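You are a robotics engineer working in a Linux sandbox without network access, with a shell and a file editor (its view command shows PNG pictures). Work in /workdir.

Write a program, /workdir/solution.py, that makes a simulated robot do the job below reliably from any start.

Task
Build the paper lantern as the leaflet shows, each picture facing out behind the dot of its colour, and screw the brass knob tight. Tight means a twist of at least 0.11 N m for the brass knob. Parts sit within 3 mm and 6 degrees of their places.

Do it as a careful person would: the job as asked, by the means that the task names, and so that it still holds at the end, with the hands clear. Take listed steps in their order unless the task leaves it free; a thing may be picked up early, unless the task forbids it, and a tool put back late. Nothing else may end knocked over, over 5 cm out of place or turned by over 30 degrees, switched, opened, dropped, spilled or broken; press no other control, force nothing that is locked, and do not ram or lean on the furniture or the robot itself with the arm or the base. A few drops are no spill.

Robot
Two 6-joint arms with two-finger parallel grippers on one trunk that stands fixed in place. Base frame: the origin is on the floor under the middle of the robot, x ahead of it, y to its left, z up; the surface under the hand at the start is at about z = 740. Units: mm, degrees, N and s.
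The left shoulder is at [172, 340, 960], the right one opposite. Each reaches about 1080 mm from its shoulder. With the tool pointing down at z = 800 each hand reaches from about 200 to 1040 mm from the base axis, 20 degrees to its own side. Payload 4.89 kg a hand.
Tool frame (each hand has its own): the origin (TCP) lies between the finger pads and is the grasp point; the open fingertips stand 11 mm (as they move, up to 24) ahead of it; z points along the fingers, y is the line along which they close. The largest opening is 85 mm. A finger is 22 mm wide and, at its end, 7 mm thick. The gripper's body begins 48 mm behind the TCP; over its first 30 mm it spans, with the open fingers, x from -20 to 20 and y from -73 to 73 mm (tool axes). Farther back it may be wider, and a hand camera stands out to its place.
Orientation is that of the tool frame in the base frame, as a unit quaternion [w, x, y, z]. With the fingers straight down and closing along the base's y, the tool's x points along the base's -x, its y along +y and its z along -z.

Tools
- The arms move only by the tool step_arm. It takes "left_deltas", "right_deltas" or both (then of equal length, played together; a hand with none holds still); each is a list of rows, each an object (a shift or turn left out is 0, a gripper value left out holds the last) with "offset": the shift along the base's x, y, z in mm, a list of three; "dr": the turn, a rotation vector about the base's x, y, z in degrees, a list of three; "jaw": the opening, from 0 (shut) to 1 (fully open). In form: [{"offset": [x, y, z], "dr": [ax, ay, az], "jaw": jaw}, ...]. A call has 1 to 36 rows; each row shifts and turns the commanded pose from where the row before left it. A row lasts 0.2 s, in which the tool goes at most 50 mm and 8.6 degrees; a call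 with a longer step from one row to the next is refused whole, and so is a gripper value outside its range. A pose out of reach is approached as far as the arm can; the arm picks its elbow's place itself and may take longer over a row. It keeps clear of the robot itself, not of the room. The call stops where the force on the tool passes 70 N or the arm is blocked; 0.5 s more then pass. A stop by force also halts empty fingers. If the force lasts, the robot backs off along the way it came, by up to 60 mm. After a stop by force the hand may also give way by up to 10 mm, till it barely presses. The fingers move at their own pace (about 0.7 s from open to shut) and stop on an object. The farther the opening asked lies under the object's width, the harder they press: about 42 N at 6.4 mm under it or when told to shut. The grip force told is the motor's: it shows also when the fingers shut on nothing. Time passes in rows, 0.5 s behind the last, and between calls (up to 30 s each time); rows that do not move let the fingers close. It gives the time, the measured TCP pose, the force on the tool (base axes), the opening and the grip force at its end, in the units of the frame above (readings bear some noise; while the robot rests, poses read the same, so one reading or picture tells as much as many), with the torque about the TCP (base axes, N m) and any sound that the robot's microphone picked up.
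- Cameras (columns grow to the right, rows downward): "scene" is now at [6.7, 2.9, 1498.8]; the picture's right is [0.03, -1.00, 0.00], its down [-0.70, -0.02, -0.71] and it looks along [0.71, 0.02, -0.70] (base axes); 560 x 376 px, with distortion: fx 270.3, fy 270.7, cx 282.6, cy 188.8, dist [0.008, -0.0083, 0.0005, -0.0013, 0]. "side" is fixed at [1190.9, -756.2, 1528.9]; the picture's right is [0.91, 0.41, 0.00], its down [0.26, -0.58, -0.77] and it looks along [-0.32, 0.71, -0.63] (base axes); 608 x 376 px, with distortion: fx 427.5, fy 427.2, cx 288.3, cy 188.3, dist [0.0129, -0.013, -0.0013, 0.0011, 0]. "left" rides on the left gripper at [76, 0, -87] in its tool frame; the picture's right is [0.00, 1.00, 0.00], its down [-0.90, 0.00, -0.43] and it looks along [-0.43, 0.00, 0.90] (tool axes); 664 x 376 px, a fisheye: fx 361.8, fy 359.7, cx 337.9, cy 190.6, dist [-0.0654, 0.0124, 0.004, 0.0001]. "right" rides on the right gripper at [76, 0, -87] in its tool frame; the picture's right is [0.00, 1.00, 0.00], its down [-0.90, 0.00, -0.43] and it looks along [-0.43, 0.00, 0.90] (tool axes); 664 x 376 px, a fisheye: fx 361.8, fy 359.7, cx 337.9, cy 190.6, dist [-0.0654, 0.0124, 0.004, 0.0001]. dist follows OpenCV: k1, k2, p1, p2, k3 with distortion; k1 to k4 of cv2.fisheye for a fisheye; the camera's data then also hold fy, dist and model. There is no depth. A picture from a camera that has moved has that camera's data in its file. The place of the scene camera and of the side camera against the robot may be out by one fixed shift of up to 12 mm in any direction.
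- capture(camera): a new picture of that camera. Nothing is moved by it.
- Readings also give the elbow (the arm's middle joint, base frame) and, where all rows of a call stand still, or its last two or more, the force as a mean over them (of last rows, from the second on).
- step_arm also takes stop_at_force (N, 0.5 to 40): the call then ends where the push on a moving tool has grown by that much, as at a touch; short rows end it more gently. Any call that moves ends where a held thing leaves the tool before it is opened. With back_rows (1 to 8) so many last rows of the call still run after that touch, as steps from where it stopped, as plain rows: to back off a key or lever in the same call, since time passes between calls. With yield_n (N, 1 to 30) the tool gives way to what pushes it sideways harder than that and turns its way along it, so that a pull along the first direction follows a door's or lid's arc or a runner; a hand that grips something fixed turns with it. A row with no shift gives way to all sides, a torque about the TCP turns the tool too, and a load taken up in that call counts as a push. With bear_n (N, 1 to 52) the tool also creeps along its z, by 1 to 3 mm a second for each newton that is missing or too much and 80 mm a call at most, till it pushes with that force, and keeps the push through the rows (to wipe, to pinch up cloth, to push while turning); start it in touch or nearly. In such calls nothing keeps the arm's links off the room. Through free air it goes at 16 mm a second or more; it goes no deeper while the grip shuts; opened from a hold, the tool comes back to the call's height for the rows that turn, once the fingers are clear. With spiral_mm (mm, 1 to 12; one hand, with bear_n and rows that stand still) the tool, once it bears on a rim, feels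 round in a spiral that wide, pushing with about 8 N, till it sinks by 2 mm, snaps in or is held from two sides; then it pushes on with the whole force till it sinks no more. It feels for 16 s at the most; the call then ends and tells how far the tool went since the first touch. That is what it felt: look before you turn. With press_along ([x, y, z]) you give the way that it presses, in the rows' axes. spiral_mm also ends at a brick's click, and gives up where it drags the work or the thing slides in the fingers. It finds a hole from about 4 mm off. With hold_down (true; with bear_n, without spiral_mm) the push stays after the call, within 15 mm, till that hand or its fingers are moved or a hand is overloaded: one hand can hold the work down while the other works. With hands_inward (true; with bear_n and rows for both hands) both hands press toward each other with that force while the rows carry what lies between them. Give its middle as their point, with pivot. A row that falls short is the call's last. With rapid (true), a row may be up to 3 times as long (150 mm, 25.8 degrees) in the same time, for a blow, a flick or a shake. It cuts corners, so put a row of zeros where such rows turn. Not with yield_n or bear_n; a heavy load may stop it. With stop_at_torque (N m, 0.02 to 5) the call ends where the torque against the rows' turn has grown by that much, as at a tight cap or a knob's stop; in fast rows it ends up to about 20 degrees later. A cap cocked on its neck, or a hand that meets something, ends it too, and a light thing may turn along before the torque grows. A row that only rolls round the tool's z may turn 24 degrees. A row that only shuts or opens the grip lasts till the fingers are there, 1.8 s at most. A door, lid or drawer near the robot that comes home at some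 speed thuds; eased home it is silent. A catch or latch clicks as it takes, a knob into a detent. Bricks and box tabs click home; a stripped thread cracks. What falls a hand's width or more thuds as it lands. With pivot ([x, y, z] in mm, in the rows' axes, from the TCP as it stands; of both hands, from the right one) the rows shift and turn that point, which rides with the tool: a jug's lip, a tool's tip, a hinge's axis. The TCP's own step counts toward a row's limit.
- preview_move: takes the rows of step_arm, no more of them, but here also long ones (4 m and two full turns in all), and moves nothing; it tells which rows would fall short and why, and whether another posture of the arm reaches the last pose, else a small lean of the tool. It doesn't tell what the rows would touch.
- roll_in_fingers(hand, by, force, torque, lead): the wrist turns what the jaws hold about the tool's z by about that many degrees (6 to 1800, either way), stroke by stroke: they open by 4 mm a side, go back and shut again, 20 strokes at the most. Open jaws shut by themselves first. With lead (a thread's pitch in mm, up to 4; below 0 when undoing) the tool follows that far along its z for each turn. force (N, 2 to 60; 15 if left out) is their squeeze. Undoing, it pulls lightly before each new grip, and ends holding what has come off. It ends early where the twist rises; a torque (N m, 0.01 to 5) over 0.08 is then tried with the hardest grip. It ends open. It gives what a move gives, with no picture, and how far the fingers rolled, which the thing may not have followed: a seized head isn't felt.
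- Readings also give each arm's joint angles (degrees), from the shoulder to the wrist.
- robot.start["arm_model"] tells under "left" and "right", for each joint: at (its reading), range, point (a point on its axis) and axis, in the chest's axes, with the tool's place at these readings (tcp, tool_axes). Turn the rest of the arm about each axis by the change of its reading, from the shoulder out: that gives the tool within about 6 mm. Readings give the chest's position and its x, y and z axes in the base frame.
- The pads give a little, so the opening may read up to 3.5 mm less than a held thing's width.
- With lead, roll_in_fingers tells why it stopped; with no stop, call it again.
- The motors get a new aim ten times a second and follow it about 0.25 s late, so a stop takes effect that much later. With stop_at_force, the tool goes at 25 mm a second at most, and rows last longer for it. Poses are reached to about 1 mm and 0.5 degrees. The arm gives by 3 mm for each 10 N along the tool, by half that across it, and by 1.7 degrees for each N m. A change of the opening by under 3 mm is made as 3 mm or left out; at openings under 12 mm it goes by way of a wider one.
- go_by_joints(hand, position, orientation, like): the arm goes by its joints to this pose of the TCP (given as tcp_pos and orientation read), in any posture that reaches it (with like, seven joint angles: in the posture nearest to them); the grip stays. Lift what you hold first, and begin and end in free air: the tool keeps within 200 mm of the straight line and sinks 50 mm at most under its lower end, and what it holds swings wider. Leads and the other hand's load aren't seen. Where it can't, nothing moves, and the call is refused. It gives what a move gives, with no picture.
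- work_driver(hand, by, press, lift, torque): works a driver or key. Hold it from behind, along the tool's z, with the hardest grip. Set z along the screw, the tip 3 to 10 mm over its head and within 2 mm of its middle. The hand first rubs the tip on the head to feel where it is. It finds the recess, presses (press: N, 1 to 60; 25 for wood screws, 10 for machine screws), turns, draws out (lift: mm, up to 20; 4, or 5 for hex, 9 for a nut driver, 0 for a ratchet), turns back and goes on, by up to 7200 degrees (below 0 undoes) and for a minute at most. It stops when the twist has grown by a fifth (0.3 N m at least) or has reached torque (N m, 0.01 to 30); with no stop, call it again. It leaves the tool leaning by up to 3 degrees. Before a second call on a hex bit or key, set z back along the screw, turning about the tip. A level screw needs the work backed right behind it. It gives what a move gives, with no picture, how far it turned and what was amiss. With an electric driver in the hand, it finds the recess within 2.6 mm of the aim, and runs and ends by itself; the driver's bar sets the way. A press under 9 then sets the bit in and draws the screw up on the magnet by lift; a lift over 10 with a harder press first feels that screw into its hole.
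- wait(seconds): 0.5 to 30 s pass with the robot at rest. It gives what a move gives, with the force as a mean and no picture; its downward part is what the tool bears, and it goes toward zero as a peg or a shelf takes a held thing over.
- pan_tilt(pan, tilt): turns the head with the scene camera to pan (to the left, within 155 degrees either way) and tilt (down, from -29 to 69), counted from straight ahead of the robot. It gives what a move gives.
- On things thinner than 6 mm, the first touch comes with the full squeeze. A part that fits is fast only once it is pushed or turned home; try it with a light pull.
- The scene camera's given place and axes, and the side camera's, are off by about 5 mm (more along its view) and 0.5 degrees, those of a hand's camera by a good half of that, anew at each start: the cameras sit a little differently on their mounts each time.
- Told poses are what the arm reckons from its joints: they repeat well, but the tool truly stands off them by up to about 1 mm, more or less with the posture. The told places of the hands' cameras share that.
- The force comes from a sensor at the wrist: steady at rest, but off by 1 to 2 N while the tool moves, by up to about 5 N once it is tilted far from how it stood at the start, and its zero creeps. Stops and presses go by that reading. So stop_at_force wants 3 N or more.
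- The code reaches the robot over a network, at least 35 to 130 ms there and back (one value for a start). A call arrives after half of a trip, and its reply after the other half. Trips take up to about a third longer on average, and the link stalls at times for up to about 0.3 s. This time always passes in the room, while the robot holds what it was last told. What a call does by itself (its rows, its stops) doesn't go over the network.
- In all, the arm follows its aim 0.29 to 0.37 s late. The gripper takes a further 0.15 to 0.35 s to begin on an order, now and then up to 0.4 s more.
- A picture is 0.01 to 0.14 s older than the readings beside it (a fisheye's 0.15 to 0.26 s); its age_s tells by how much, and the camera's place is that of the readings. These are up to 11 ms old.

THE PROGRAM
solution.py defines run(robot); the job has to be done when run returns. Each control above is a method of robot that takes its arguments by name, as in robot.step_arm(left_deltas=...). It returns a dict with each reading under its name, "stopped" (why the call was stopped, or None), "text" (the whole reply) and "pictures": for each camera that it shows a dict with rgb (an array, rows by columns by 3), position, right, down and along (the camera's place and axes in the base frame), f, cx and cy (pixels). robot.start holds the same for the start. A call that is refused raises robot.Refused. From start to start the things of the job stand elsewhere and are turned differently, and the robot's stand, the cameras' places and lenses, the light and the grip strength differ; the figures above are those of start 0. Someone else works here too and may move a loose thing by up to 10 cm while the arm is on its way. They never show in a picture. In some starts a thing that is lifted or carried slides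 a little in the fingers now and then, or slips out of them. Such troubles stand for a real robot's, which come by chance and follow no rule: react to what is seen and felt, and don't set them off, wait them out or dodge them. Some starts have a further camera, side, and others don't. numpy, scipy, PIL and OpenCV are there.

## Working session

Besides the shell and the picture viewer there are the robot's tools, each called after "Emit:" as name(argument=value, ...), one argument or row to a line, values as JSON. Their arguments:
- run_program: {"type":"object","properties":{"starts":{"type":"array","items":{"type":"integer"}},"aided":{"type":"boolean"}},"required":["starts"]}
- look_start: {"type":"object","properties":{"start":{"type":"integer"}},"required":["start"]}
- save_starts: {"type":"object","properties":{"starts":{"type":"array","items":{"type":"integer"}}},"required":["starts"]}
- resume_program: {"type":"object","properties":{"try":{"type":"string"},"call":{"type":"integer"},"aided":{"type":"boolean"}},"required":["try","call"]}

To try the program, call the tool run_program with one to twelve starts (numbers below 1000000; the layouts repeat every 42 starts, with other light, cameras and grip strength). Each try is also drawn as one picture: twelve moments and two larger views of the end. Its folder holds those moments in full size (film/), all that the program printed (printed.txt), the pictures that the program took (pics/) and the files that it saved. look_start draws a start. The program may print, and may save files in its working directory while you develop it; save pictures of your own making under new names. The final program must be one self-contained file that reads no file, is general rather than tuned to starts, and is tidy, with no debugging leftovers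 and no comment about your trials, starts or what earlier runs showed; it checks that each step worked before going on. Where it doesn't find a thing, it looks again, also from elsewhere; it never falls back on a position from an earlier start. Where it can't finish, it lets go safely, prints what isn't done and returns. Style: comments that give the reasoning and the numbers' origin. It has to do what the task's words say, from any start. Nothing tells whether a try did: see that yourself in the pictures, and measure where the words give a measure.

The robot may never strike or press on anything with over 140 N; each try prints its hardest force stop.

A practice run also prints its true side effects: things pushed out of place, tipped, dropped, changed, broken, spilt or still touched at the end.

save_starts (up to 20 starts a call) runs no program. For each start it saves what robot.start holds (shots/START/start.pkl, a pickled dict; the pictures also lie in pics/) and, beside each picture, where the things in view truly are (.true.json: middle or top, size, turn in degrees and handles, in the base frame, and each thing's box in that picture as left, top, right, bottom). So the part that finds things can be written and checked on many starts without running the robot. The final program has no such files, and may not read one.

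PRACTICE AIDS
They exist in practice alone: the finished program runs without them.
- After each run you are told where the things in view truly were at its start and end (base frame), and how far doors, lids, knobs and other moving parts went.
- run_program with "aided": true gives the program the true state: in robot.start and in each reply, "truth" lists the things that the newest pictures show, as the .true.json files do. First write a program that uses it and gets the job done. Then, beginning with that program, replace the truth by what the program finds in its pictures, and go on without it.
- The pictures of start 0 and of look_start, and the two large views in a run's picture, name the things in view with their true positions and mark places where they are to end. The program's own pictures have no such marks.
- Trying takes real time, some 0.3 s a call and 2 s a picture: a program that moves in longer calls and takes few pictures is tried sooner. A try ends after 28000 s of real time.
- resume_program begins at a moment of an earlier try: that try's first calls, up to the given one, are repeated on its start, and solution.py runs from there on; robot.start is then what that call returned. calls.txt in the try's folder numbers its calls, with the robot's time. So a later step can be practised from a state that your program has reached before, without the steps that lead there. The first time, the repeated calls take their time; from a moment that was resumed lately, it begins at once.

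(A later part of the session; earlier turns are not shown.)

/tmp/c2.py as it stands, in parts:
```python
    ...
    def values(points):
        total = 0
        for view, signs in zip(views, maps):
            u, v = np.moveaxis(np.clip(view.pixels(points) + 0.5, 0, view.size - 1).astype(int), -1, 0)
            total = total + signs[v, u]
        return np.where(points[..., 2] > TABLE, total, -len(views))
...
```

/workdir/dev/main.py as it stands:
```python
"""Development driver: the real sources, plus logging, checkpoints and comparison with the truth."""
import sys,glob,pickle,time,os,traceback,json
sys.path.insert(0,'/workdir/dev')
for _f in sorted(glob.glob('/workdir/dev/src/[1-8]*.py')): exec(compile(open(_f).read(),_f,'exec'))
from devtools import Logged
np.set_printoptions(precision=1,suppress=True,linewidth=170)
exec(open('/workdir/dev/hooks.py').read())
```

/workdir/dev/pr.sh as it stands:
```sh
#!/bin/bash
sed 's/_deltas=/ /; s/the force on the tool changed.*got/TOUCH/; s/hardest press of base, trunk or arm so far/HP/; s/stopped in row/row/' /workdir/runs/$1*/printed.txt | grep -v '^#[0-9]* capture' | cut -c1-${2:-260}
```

```bash
cd /workdir && ls runs/041_start1209 && tail -n 22 runs/041_start1209/calls.txt | cut -c1-330; echo ----; tail -n 16 runs/041_start1208/calls.txt | cut -c1-330; grep -n "def .*knob\|def tighten\|def screw" solution.py
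```

```text
calls.txt
film
film.png
pics
printed.txt
solution.py
371 858.6 s step_arm
372 859.5 s step_arm
373 860.5 s step_arm
374 861.4 s step_arm
375 862.3 s step_arm
376 863.2 s step_arm
377 864.1 s step_arm
378 865.0 s step_arm
379 865.9 s step_arm
380 866.8 s step_arm
381 867.8 s step_arm
382 869.1 s step_arm
383 871.4 s step_arm
384 874.8 s step_arm
385 874.8 s capture
386 878.1 s step_arm
387 878.1 s capture
388 883.3 s step_arm
389 883.3 s capture
390 889.5 s step_arm
391 889.6 s capture
392 897.2 s step_arm
----
561 1184.3 s step_arm
562 1185.2 s step_arm
563 1186.2 s step_arm
564 1187.2 s step_arm
565 1188.2 s step_arm
566 1189.6 s step_arm
567 1192.0 s step_arm
568 1195.2 s step_arm
569 1195.3 s capture
570 1200.2 s step_arm
571 1200.3 s capture
572 1204.4 s step_arm
573 1204.5 s capture
574 1208.0 s step_arm
575 1208.1 s capture
576 1214.8 s step_arm
721:def knob_kind():
2022:def wrist_stroke(bench, knob):
2040:def tighten(hand, stroke, zero):
2071:def reach_knob(bench, hand, knob, grip):
2079:def screw(bench, knob):
```

View /workdir/runs/041_start1209/film.png

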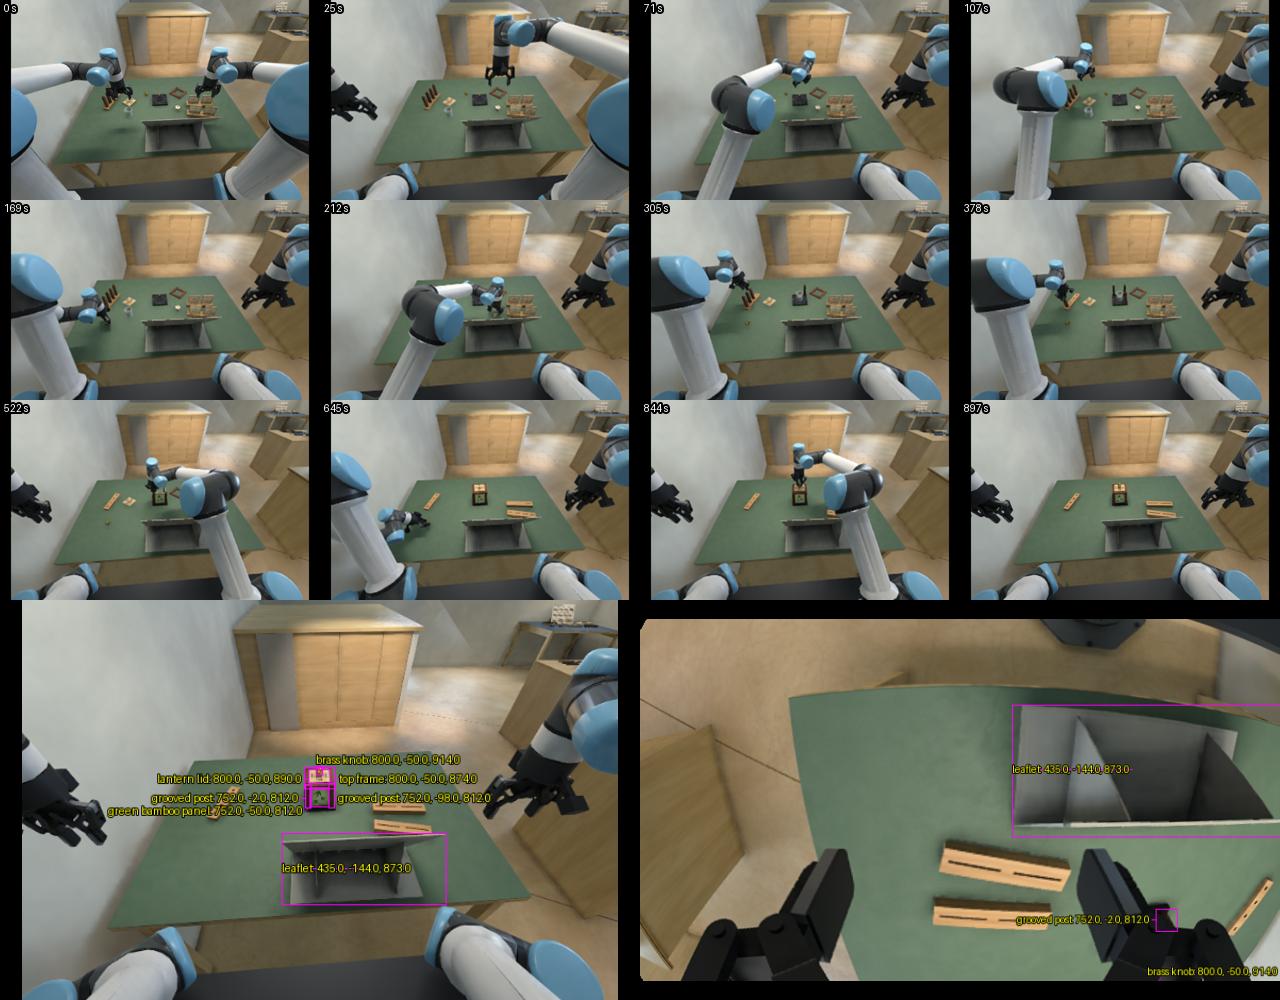

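```bash
cd /workdir && sed -n 2005,2187p solution.py
```

```text
        for goal in variants(thing.kind, seat):
            if thing.place.supports == seat.supports and np.all(np.less(apart(thing.pose, goal), 10)):
                thing.place = seat._replace(pose=goal)
                return
    raise Trouble(f"the {thing.name} could not be put in")


# ----------------------------------------------------------------------------
# Screwing the knob on
# ----------------------------------------------------------------------------

THREAD, TURNS = 1.0, 6  # mm a turn, and turns from the thread's start to the lid, as measured
# N m. On the lid the twist rises to a level of 0.15 to 0.2, over the 0.11 that is asked, and
# about 15 degrees on it climbs by 0.1 a degree. The reading is good to about 0.03.
SEATED, FIRM = 0.14, 0.24


def wrist_stroke(bench, knob):
    """A hand, and its grips from the start to the end of a clockwise stroke round the lantern's axis.

    No stroke is near a half turn, so each new grip centres the wobbly lantern in another direction."""
    planner, axis, options = Planner(bench, knob), knob.place.pose @ shift(z=-THREAD * TURNS), []
    for hand, lean, span, first in itertools.product(bench.hands, range(0, 36, 5), (270, 120, 90, 60),
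                                                     range(0, 360, 15)):
        grips = [turn(z=a) @ pinch(KNOB.width, 3, lean) for a in np.arange(first, first - span - 1, -7.5)]
        cost = max(planner.cost_at(hand, axis, grip, 0.0) for grip in grips[::2])
        stroke = [axis @ grip for grip in grips]
        # No joint may jump on the way.
        if cost < np.inf and np.abs(np.diff([hand.arm.joints(T) for T in stroke[::2]], axis=0)).max() < 40:
            options.append((cost / 3 + lean / 10 + 240 / span, hand, stroke))
    if not options:
        raise Trouble("no hand can turn the knob")
    return min(options, key=lambda option: option[0])[1:]


def tighten(hand, stroke, zero):
    """Turn degree by degree, as the twist cannot be stopped in time in a quick row; gives whether it is tight."""
    poses = [between(A, B, share) for A, B in zip(stroke[:7], stroke[1:]) for share in np.arange(7) / 7]
    twists = []
    for A, B in zip(poses, poses[1:]):
        # From pose to pose and not from the measured one, whose errors would add up against the held knob.
        hand.play([{"offset": list((B - A)[:3, 3]), "dr": list(rotvec(B @ inv(A)))}])
        twists.append(hand.torque[2] - zero)
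        if twists[-1] > FIRM or len(twists) > 20 and min(twists[-20:]) > SEATED:
            return True
    return False


def spin(hand, stroke, pace):
    """Turn through a stroke at this pace (degrees a row); gives whether the twist has risen on the way."""
    # The hand sinks a little more than the thread, which presses the knob on with about 2 N.
    sinking = [shift(z=-z) @ T for z, T in zip(np.linspace(0, 1, len(stroke)), stroke)]
    return bool(hand.play(hand.rows(sinking[1:], angle=pace), stop_at_torque=0.08))


def turn_back(hand, stroke):
    here = np.argmin([apart(hand.pose, T)[1] for T in stroke])
    if np.allclose(stroke[0][:3, 2], -UP):
        # Only the last joint turns, so the way back may be quick.
        hand.play(hand.rows(stroke[:here + 1:3][::-1], angle=25) + [{}, {}], rapid=True)
    else:
        hand.move(*stroke[here::-1])
    if apart(hand.pose, stroke[0])[0] > 1.5:
        hand.move(stroke[0])


def reach_knob(bench, hand, knob, grip):
    """Bring the open fingers down round the knob; gives whether it was seen there and nothing was in their way."""
    if not bench.travel(hand, shift(z=headroom(knob, inv(knob.pose) @ grip)) @ grip, KNOB.opening):
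        raise Trouble("there is no free way to the knob")
    return (follow(bench, knob, [by_the_base(bench, hand.look())])
            and not hand.feel(shift(*(knob.pose - knob.place.pose)[:2, 3]) @ grip, 5, TOUCH))


def screw(bench, knob):
    """Turn the knob from above, stroke by stroke, until it is tight."""
    hand, stroke = wrist_stroke(bench, knob)
    for attempt in itertools.count():
        if reach_knob(bench, hand, knob, stroke[0]):
            break
        hand.rise(30)
        if attempt == 2:
            raise Trouble("the fingers do not get round the knob")
        if not stands(bench, knob, []):
            seat = knob.place
            search(bench, knob)
            install(bench, knob, seat)
    span, seated, tight = 7.5 * (len(stroke) - 1), False, False
    for turned in np.arange(0, 2 * TURNS * 360, span):
        zero = hand.torque[2]
        hand.jaw(KNOB.shut)
        held = hand.holds(knob)
        if held and seated:
            seated, tight = False, tighten(hand, stroke, zero)
        elif held:
            seated = spin(hand, stroke, 8.0 if turned + span < TURNS * 360 - 40 else 2.6)
        hand.jaw(KNOB.opening)
        if tight or not held:
            break
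        turn_back(hand, stroke)
    hand.rise(60)
    if not tight:
        raise Trouble("the knob does not get tight")
    knob.pose = knob.place.pose @ shift(z=-THREAD * TURNS)
    knob.place = knob.whereabouts


# ----------------------------------------------------------------------------
# The job
# ----------------------------------------------------------------------------

PANEL_ORDER = ("green", "purple", "red", "yellow")
STEPS = ("candle", "chimney", *["post"] * 4, *(f"{colour} panel" for colour in PANEL_ORDER), "frame", "lid", "knob",
         "tightening the knob", "the last check")


def build(bench, dots, undone):
    """The leaflet's steps. Heights and the depths of the fits are from the kit's measured sizes."""
    base, candle, chimney, frame, lid, knob = (bench.all(kind)[0] for kind in (
        BASE, CANDLE, CHIMNEY, FRAME, LID, LYING_KNOB))
    posts, panels = bench.all(POST), {panel.name: panel for panel in bench.all(PANEL)}
    # The far sockets come first, and of two the one that is farther from the holder: no post is then in the way.
    sockets = sorted(sockets_of(base), key=lambda place: -4 * place.pose[0, 3] - apart(place.pose, posts[0].pose)[0])
    sides = {colour: base.pose @ dots[colour] @ turn(z=90) @ shift(0, -PITCH, BASE_TOP) for colour in PANEL_ORDER}
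    top = {frame: Place(base.pose @ shift(z=128), 9.0, tuple(posts)),
           lid: Place(base.pose @ shift(z=131.5), 7.0, (frame,)),
           knob: Place(base.pose @ shift(z=163), 4.0, (lid,))}

    def step(thing, seat):
        install(bench, thing, seat)
        undone.remove(thing.name)

    # A part that the grown lantern would put out of reach is fetched nearer while it can be.
    later = [Thing(POST, place.pose) for place in sockets] + [Thing(PANEL, pose) for pose in sides.values()]
    for thing, seat in top.items():
        install(bench, thing, seat, later)
        later = later + [Thing(thing.kind, seat.pose)]
    for thing in (candle, chimney):
        step(thing, Place(base.pose @ shift(z=18.5), 8.0, (base,)))
    loose = list(posts)
    for socket in sockets:
        loose.sort(key=lambda post: Planner(bench, post).plan(post.whereabouts, [socket]).cost)
        step(loose.pop(0), socket)
    for colour, side in sides.items():
        beside = sorted(posts, key=lambda post: apart(post.pose, side)[0])[:2]
        step(panels[f"{colour} panel"], Place(side, 110.5, tuple(beside)))
    for thing, seat in top.items():
        step(thing, seat)
    screw(bench, knob)
    undone.remove("tightening the knob")


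def inspect(bench):
    """Look at the finished lantern from three sides; raises Trouble if a part is not seen to sit in its place."""
    axis, views = bench.all(BASE)[0].pose, []
    points = apply(axis, [point for z in (20, 100, 170) for point in circle(60, z)])
    normals = unit(points - apply(axis, (0, 0, 50)))
    for _ in range(3):
        views.append(by_the_base(bench, bench.look_at(points, normals, 280, tried=views)))
    # The panels hide candle and chimney, which were seen in place and which the ring holds.
    for part in bench.all(POST, PANEL, FRAME, LID, KNOB):
        if not (follow(bench, part, views) or stands(bench, part, [])):
            raise Trouble(f"the {part.name} is not seen in its place")
        distance, angle = apart(part.pose, part.place.pose)
        if distance > 3 or angle > 6:
            raise Trouble(f"the {part.name} is {distance:.1f} mm and {angle:.0f} degrees out of place")


def run(robot):
    bench, undone = Bench(robot), list(STEPS)
    try:
        build(bench, survey(bench), undone)
        inspect(bench)
        print("The lantern is built and its knob is tight.")
    except (Trouble, robot.Refused) as trouble:
        print(f"Stopped: {trouble}. Not done: {', '.join(undone)}.")
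    for hand in sorted(bench.hands, key=lambda hand: hand.load is None):
        try:
            if hand.load:
                set_down(bench, hand)
            bench.park(hand)
        except (Trouble, robot.Refused) as trouble:
            print(f"The {hand.name} arm stays where it is: {trouble}.")
```

```bash
cd /workdir && sed -n 335,384p runs/041_start1209/calls.txt | tr '\n' ';'; echo; echo; sed -n 525,568p runs/041_start1208/calls.txt | tr '\n' ';'; echo; ls dev dev/src; cat dev/devmode.sh dev/mk.sh
```

```text
335 768.3 s step_arm;336 772.0 s step_arm;337 774.2 s step_arm;338 785.7 s step_arm;339 787.4 s step_arm;340 791.1 s step_arm;341 792.4 s step_arm;342 801.5 s step_arm;343 802.9 s step_arm;344 806.6 s step_arm;345 808.8 s step_arm;346 817.9 s step_arm;347 825.8 s step_arm;348 833.4 s step_arm;349 834.7 s step_arm;350 838.2 s step_arm;351 840.4 s step_arm;352 841.3 s step_arm;353 842.2 s step_arm;354 843.1 s step_arm;355 844.0 s step_arm;356 844.9 s step_arm;357 845.8 s step_arm;358 846.7 s step_arm;359 847.7 s step_arm;360 848.6 s step_arm;361 849.5 s step_arm;362 850.4 s step_arm;363 851.3 s step_arm;364 852.2 s step_arm;365 853.1 s step_arm;366 854.1 s step_arm;367 855.0 s step_arm;368 855.9 s step_arm;369 856.8 s step_arm;370 857.7 s step_arm;371 858.6 s step_arm;372 859.5 s step_arm;373 860.5 s step_arm;374 861.4 s step_arm;375 862.3 s step_arm;376 863.2 s step_arm;377 864.1 s step_arm;378 865.0 s step_arm;379 865.9 s step_arm;380 866.8 s step_arm;381 867.8 s step_arm;382 869.1 s step_arm;383 871.4 s step_arm;384 874.8 s step_arm;

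525 1071.2 s step_arm;526 1072.2 s step_arm;527 1073.2 s step_arm;528 1074.6 s step_arm;529 1077.4 s step_arm;530 1079.0 s step_arm;531 1091.5 s step_arm;532 1094.7 s step_arm;533 1096.1 s step_arm;534 1100.7 s step_arm;535 1102.7 s step_arm;536 1116.3 s step_arm;537 1119.5 s step_arm;538 1120.9 s step_arm;539 1125.5 s step_arm;540 1127.5 s step_arm;541 1137.1 s step_arm;542 1140.7 s step_arm;543 1142.3 s step_arm;544 1146.9 s step_arm;545 1148.3 s step_arm;546 1162.0 s step_arm;547 1165.2 s step_arm;548 1166.5 s step_arm;549 1170.9 s step_arm;550 1173.2 s step_arm;551 1174.2 s step_arm;552 1175.2 s step_arm;553 1176.2 s step_arm;554 1177.2 s step_arm;555 1178.2 s step_arm;556 1179.2 s step_arm;557 1180.3 s step_arm;558 1181.3 s step_arm;559 1182.3 s step_arm;560 1183.3 s step_arm;561 1184.3 s step_arm;562 1185.2 s step_arm;563 1186.2 s step_arm;564 1187.2 s step_arm;565 1188.2 s step_arm;566 1189.6 s step_arm;567 1192.0 s step_arm;568 1195.2 s step_arm;
dev:
__pycache__
bases.json
bases.py
cal.py
caps.py
cases.py
cfg.json
collect.py
devmode.sh
devtools.py
dims.py
drops.sh
ed.py
exp_common.py
hooks.py
kin0.py
lib.py
main.py
mk.sh
mom.py
mont.py
p_drop.py
p_flat.py
pr.sh
py
rect1.py
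show.py
solution_031.py
solution_040.py
src
src_032
src_040
st.sh
sv.py
t_class.py
t_ends.py
t_fallen.py
t_find.py
t_fp.py
t_grip.py
t_kin.py
t_leaf.py
t_lean.py
t_mg.py
t_plan.py
t_reach.py
tab.py
top0.py
top1.py
v.py
vdev.py
vv.py
zm.py

dev/src:
00_head.txt
10_geometry.py
20_arm.py
30_vision.py
40_shapes.py
50_bench.py
60_grips.py
70_survey.py
75_watch.py
80_moves.py
85_knob.py
89_job.py
#!/bin/bash
echo "exec(open('/workdir/dev/main.py').read())" > /workdir/solution.py
#!/bin/bash
# builds the self-contained program
cd /workdir/dev; ./py - <<'P'
import glob,re
s=open('src/00_head.txt').read()+'\n\n\n'.join(open(f).read().strip('\n') for f in sorted(glob.glob('src/[1-8]*.py')))+'\n'
open('/workdir/solution.py','w').write(s); compile(s,'solution.py','exec')
L=s.splitlines(); print(len(L),'lines',len(s),'chars; over 120:',sum(len(l)>120 for l in L))
P
```

```bash
cd /workdir && cmp solution.py dev/solution_040.py && cat > solution.py <<'E'
import numpy as np
def knob(r):
    t = r.get("truth") or []
    if isinstance(t, dict): t = t.get("things", list(t.values()))
    return [ {k:v for k,v in x.items() if k not in ("box","size")} for x in t if isinstance(x,dict) and "knob" in str(x.get("name"))]
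def run(robot):
    r = robot.start
    side = min(("left","right"), key=lambda s: np.linalg.norm(np.array(r[s+"_tcp_pos"])-[800,-50,914]))
    def show(tag, r): print(tag, np.round(r[side+"_wrist_torque"],3), np.round(r[side+"_ft_force"],1), r[side+"_finger_gap"], np.round(r[side+"_tcp_pos"],1))
    print(side, r[side+"_orientation"], r[side+"_joint angles"])
    show("349", r)
    r = robot.wait(seconds=1); show("wait", r)
    r = robot.capture(camera=side); print(knob(r))
    r = robot.step_arm(**{side+"_deltas":[{"jaw":0.4}]}); show("open", r)
    r = robot.capture(camera=side); print(knob(r))
    r = robot.step_arm(**{side+"_deltas":[{"jaw":0.0}]}); show("shut", r)
    out=[]
    for i in range(60):
        r = robot.step_arm(**{side+"_deltas":[{"dr":[0,0,-2]}]})
        out.append(round(r[side+"_wrist_torque"][2],3))
        if abs(out[-1])>0.4: break
    print(out); show("end", r)
    r = robot.capture(camera=side); print(knob(r))
E
```

```text
(no output)
```

Emit:
resume_program(
  try="041_start1209",
  call=381,
  aided=true,
)

```text
start 1209: the program ran to its end; ended at 927 s after 66 calls; force stops 0; side effects: an knob is still touched; picture: runs/042_start1209/film.png
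truly, at the start (base frame, mm): battery candle middle [677.0, -190.0, 765.0], turned 159.0 degrees; frosted glass chimney middle [651.0, 198.0, 773.0], turned 34.0 degrees; grooved post middle [881.0, 338.0, 812.0], turned 71.0 degrees; grooved post middle [834.0, 354.0, 812.0], turned -19.0 degrees; grooved post middle [787.0, 371.0, 812.0], turned -109.0 degrees; grooved post middle [740.0, 387.0, 812.0], turned -19.0 degrees; yellow ginkgo panel middle [719.0, -326.0, 800.0], turned 84.0 degrees; red maple panel middle [588.0, -415.0, 800.0], turned 77.0 degrees; green bamboo panel middle [708.0, -434.0, 800.0], turned 84.0 degrees; purple violet panel middle [613.0, -309.0, 800.0], turned 77.0 degrees; top frame middle [886.0, -231.0, 745.0], turned -43.0 degrees; lantern lid middle [796.0, 215.0, 757.0], turned -38.0 degrees; brass knob middle [881.0, 71.0, 751.0], turned 133.0 degrees; panel holder middle [601.0, -362.0, 754.0], turned 77.0 degrees; panel holder middle [714.0, -380.0, 754.0], turned 84.0 degrees; leaflet middle [435.0, -144.0, 873.0], turned 89.0 degrees
truly, at the end (base frame, mm): battery candle middle [799.0, -50.0, 784.0], turned 178.0 degrees; frosted glass chimney middle [800.0, -50.0, 791.0], turned 14.0 degrees; grooved post middle [847.0, -99.0, 812.0], turned 89.0 degrees; grooved post middle [751.0, -97.0, 812.0], turned -1.0 degrees; grooved post middle [849.0, -3.0, 812.0], turned 179.0 degrees; grooved post middle [753.0, -1.0, 812.0], turned -91.0 degrees; yellow ginkgo panel middle [848.0, -51.0, 812.0], turned 89.0 degrees; red maple panel middle [801.0, -2.0, 812.0], turned 179.0 degrees; green bamboo panel middle [752.0, -49.0, 812.0], turned -91.0 degrees; purple violet panel middle [799.0, -98.0, 812.0], turned -1.0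 degrees; top frame middle [800.0, -50.0, 874.0], turned -2.0 degrees; lantern lid middle [800.0, -50.0, 890.0], turned -3.0 degrees; brass knob middle [800.0, -50.0, 914.0], turned -151.0 degrees; iron lantern base middle [800.0, -50.0, 753.0], turned 90.0 degrees; panel holder middle [714.0, -380.0, 754.0], turned 84.0 degrees; leaflet middle [435.0, -144.0, 873.0], turned 89.0 degrees
right [0.0, 0.88, -0.475, -0.001] [17.2, 50.8, 0.0, 48.4, 99.1, 90.0, -106.1]
349 [-0.01  0.02  0.2 ] [0.3 0.  0.5] 24.7 [799.7 -50.2 923.6]
wait [-0.01  0.05  0.19] [0.4 0.  0.6] 24.7 [799.7 -50.2 923.6]
[{'name': 'brass knob', 'centre': [800.0, -50.0, 914.0], 'yaw': -151.0, 'tilt': 0, 'foot_top_z': [897.0, 930.0]}]
open [0.03 0.   0.  ] [ 0.1 -0.3  0.3] 34.3 [799.7 -50.2 923.6]
[{'name': 'brass knob', 'centre': [800.0, -50.0, 914.0], 'yaw': -149.0, 'tilt': 0, 'foot_top_z': [897.0, 930.0]}]
shut [0.   0.02 0.  ] [ 0.3 -0.1  0.5] 24.7 [799.7 -50.2 923.7]
[0.18, 0.15, 0.14, 0.12, 0.1, 0.09, 0.07, 0.06, 0.11, 0.2, 0.24, 0.26, 0.21, 0.21, 0.18, 0.18, 0.17, 0.15, 0.12, 0.11, 0.09, 0.04, 0.05, 0.09, 0.18, 0.25, 0.26, 0.22, 0.21, 0.18, 0.16, 0.15, 0.13, 0.12, 0.11, 0.09, 0.09, 0.06, 0.1, 0.15, 0.24, 0.25, 0.22, 0.21, 0.2, 0.18, 0.16, 0.15, 0.12, 0.11, 0.09, 0.09, 0.07, 0.1, 0.18, 0.24, 0.25, 0.22, 0.2, 0.19]
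end [ 0.04 -0.03  0.19] [-0.1 -0.5  0.5] 24.7 [799.9 -50.3 923.4]
[{'name': 'brass knob', 'centre': [800.0, -50.0, 914.0], 'yaw': -151.0, 'tilt': 0, 'foot_top_z': [897.0, 931.0]}]
```

```bash
cd /workdir && cp solution.py dev/p_twist.py && cp dev/solution_040.py solution.py && wc -l solution.py
```

```text
2187 solution.py
```

```bash
cd /workdir && cat > dev/p_twist2.py <<'E'
import numpy as np
def things(r):
    t = r.get("truth") or []
    if isinstance(t, dict): t = t.get("things", list(t.values()))
    return [x for x in t if isinstance(x,dict)]
def yaw(r):
    return [int(x["yaw"]) for x in things(r) if "knob" in x["name"]][0]
def run(robot):
    r = robot.start
    side = min(("left","right"), key=lambda s: np.linalg.norm(np.array(r[s+"_tcp_pos"])-[800,-50,914]))
    r = robot.capture(camera=side)
    print([(x["name"][:8], x["centre"][2], x["tilt"], x["foot_top_z"]) for x in things(r)])
    def step(row): return robot.step_arm(**{side+"_deltas":[row]})
    r = step({"jaw":0.4}); zero = r[side+"_wrist_torque"][2]
    r = step({"jaw":0.0})
    for d, n in ((3, 20), (-3, 30)):
        out=[]
        for i in range(n):
            r = step({"dr":[0,0,d]})
            t = r[side+"_wrist_torque"][2]-zero
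            out.append(f"{yaw(robot.capture(camera=side))}:{t:.2f}")
            if abs(t)>0.4: break
        print(d, " ".join(out))
E
cp dev/p_twist2.py solution.py
```

```text
(no output)
```

Emit:
resume_program(
  try="041_start1209",
  call=381,
  aided=true,
)

```text
start 1209: the program ran to its end; ended at 919 s after 103 calls; force stops 0; side effects: an knob is still touched; picture: runs/043_start1209/film.png
truly, at the start (base frame, mm): battery candle middle [677.0, -190.0, 765.0], turned 159.0 degrees; frosted glass chimney middle [651.0, 198.0, 773.0], turned 34.0 degrees; grooved post middle [881.0, 338.0, 812.0], turned 71.0 degrees; grooved post middle [834.0, 354.0, 812.0], turned -19.0 degrees; grooved post middle [787.0, 371.0, 812.0], turned -109.0 degrees; grooved post middle [740.0, 387.0, 812.0], turned -19.0 degrees; yellow ginkgo panel middle [719.0, -326.0, 800.0], turned 84.0 degrees; red maple panel middle [588.0, -415.0, 800.0], turned 77.0 degrees; green bamboo panel middle [708.0, -434.0, 800.0], turned 84.0 degrees; purple violet panel middle [613.0, -309.0, 800.0], turned 77.0 degrees; top frame middle [886.0, -231.0, 745.0], turned -43.0 degrees; lantern lid middle [796.0, 215.0, 757.0], turned -38.0 degrees; brass knob middle [881.0, 71.0, 751.0], turned 133.0 degrees; panel holder middle [601.0, -362.0, 754.0], turned 77.0 degrees; panel holder middle [714.0, -380.0, 754.0], turned 84.0 degrees; leaflet middle [435.0, -144.0, 873.0], turned 89.0 degrees
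truly, at the end (base frame, mm): grooved post middle [847.0, -99.0, 812.0], turned 89.0 degrees; grooved post middle [751.0, -97.0, 812.0], turned -1.0 degrees; grooved post middle [849.0, -3.0, 812.0], turned 179.0 degrees; grooved post middle [753.0, -1.0, 812.0], turned -91.0 degrees; yellow ginkgo panel middle [848.0, -51.0, 812.0], turned 89.0 degrees; red maple panel middle [801.0, -2.0, 812.0], turned 179.0 degrees; green bamboo panel middle [752.0, -50.0, 812.0], turned -91.0 degrees; purple violet panel middle [799.0, -98.0, 812.0], turned -1.0 degrees; top frame middle [800.0, -50.0, 874.0], turned -2.0 degrees; lantern lid middle [800.0, -50.0, 890.0], turned -3.0 degrees; brass knob middle [800.0, -50.0, 914.0], turned -151.0 degrees; iron lantern base middle [800.0, -50.0, 753.0], turned 90.0 degrees; panel holder middle [714.0, -380.0, 754.0], turned 84.0 degrees; leaflet middle [435.0, -144.0, 873.0], turned 89.0 degrees; panel holder middle [601.0, -362.0, 754.0], turned 77.0 degrees; post holder middle [810.0, 362.0, 749.0], turned 71.0 degrees
[('grooved ', 812.0, 1, [747.0, 878.0]), ('grooved ', 812.0, 1, [747.0, 878.0]), ('grooved ', 812.0, 1, [747.0, 878.0]), ('grooved ', 812.0, 1, [747.0, 878.0]), ('yellow g', 812.0, 0, [758.0, 866.0]), ('red mapl', 812.0, 0, [758.0, 866.0]), ('green ba', 812.0, 0, [758.0, 866.0]), ('top fram', 874.0, 0, [868.0, 879.0]), ('lantern ', 890.0, 0, [872.0, 907.0]), ('brass kn', 914.0, 0, [897.0, 930.0]), ('iron lan', 753.0, 0, [740.0, 766.0]), ('panel ho', 754.0, 0, [740.0, 768.0]), ('leaflet', 873.0, 0, [740.0, 1005.0]), ('panel ho', 754.0, 0, [740.0, 768.0]), ('post hol', 749.0, 0, [740.0, 758.0])]
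3 -147:-0.02 -145:-0.14 -145:-0.10 -145:-0.09 -145:-0.08 -144:-0.20 -142:-0.20 -139:-0.22 -136:-0.18 -133:-0.15 -130:-0.13 -127:-0.11 -123:-0.07 -120:-0.06 -117:-0.04 -115:-0.02 -111:-0.02 -108:-0.02 -106:-0.02 -102:-0.03
-3 -105:0.03 -108:0.03 -111:0.02 -114:0.04 -117:0.02 -121:0.03 -123:0.05 -126:0.05 -129:0.09 -132:0.09 -135:0.12 -137:0.14 -140:0.16 -143:0.17 -146:0.20 -148:0.20 -151:0.22 -151:0.26 -151:0.23 -151:0.20 -151:0.17 -151:0.15 -151:0.12 -151:0.09 -151:0.07 -151:0.12 -151:0.23 -151:0.26 -151:0.22 -151:0.20
```

Emit:
resume_program(
  try="041_start1208",
  call=565,
  aided=true,
)

```text
start 1208: the program ran to its end; ended at 1234 s after 79 calls; force stops 0; side effects: an knob is still touched; picture: runs/044_start1208/film.png
truly, at the start (base frame, mm): battery candle middle [924.0, 205.0, 765.0], turned 174.0 degrees; frosted glass chimney middle [681.0, 235.0, 773.0], turned 159.0 degrees; grooved post middle [884.0, 403.0, 812.0], turned 104.0 degrees; grooved post middle [836.0, 391.0, 812.0], turned 14.0 degrees; grooved post middle [787.0, 378.0, 812.0], turned -76.0 degrees; grooved post middle [739.0, 366.0, 812.0], turned 14.0 degrees; yellow ginkgo panel middle [846.0, -366.0, 800.0], turned 103.0 degrees; red maple panel middle [708.0, -239.0, 800.0], turned 86.0 degrees; green bamboo panel middle [870.0, -472.0, 800.0], turned 103.0 degrees; purple violet panel middle [715.0, -131.0, 800.0], turned 86.0 degrees; top frame middle [863.0, -202.0, 745.0], turned 91.0 degrees; lantern lid middle [699.0, 125.0, 757.0], turned -121.0 degrees; brass knob middle [915.0, 109.0, 751.0], turned 87.0 degrees; panel holder middle [711.0, -185.0, 754.0], turned 86.0 degrees; leaflet middle [503.0, 5.0, 873.0], turned 85.0 degrees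; panel holder middle [858.0, -419.0, 754.0], turned 103.0 degrees
truly, at the end (base frame, mm): battery candle middle [850.0, 0.0, 783.0], turned 153.0 degrees; frosted glass chimney middle [851.0, -1.0, 791.0], turned 158.0 degrees; grooved post middle [897.0, -50.0, 813.0], turned 89.0 degrees; grooved post middle [803.0, 48.0, 812.0], turned -92.0 degrees; grooved post middle [899.0, 46.0, 812.0], turned 178.0 degrees; grooved post middle [801.0, -48.0, 812.0], turned 0.0 degrees; yellow ginkgo panel middle [898.0, -2.0, 813.0], turned 89.0 degrees; red maple panel middle [851.0, 47.0, 812.0], turned 179.0 degrees; green bamboo panel middle [801.0, 0.0, 812.0], turned -91.0 degrees; purple violet panel middle [849.0, -49.0, 812.0], turned -1.0 degrees; top frame middle [849.0, -2.0, 874.0], turned 88.0 degrees; lantern lid middle [849.0, -2.0, 890.0], turned 177.0 degrees; brass knob middle [849.0, -2.0, 914.0], turned 126.0 degrees; iron lantern base middle [850.0, 0.0, 753.0], turned 90.0 degrees; panel holder middle [712.0, -185.0, 754.0], turned 86.0 degrees; leaflet middle [504.0, 5.0, 873.0], turned 86.0 degrees
[('battery ', 783.0, 2, [758.0, 809.0]), ('frosted ', 791.0, 0, [758.0, 824.0]), ('grooved ', 812.0, 0, [747.0, 878.0]), ('grooved ', 812.0, 1, [747.0, 878.0]), ('grooved ', 812.0, 1, [747.0, 878.0]), ('grooved ', 812.0, 1, [747.0, 878.0]), ('yellow g', 812.0, 0, [758.0, 866.0]), ('red mapl', 812.0, 1, [758.0, 867.0]), ('green ba', 812.0, 1, [758.0, 866.0]), ('purple v', 812.0, 0, [758.0, 866.0]), ('top fram', 874.0, 0, [868.0, 880.0]), ('lantern ', 890.0, 0, [872.0, 907.0]), ('brass kn', 914.0, 0, [897.0, 931.0]), ('iron lan', 753.0, 0, [740.0, 766.0]), ('panel ho', 754.0, 0, [740.0, 768.0]), ('leaflet', 873.0, 0, [740.0, 1005.0])]
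3 131:-0.01 133:-0.16 133:-0.08 133:-0.13 135:-0.19 137:-0.21 141:-0.16 144:-0.16 147:-0.14 150:-0.10 153:-0.07 156:-0.04 159:-0.03 162:-0.01 165:-0.01 168:-0.01 171:-0.01 174:-0.01 174:0.00 177:0.02
-3 174:0.02 171:0.05 168:0.05 165:0.04 162:0.02 159:0.03 156:0.06 153:0.08 150:0.09 147:0.11 144:0.13 141:0.17 138:0.20 135:0.20 132:0.22 129:0.22 126:0.33 126:0.46
```

```bash
cd /workdir && cp dev/solution_040.py solution.py && wc -l solution.py
```

```text
2187 solution.py
```

```bash
cd /workdir && cmp solution.py runs/041_start1211/solution.py && cmp solution.py runs/040_start1192/solution.py && echo "solution.py is the tested file"; grep -l "is built and its knob is tight" runs/04[01]_start*/printed.txt | wc -l; grep -H "Trying again\|Stopped" runs/04[01]_start*/printed.txt | sed 's#runs/##; s#/printed.txt##'
```

```text
solution.py is the tested file
20
040_start1193:Trying again: the red panel has left the fingers.
040_start1193:Trying again: the frame has left the fingers.
040_start1195:Trying again: the purple panel has left the fingers.
040_start1195:Trying again: the frame has left the fingers.
040_start1196:Trying again: the green panel has left the fingers.
040_start1199:Trying again: the knob has left the fingers.
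041_start1202:Trying again: the lid is not where it was.
041_start1205:Trying again: the candle is not where it was.
041_start1206:Trying again: the lid is not where it was.
041_start1206:Trying again: the lid has left the fingers.
041_start1209:Trying again: the candle is not where it was.
041_start1211:Trying again: the lid is not where it was.
```

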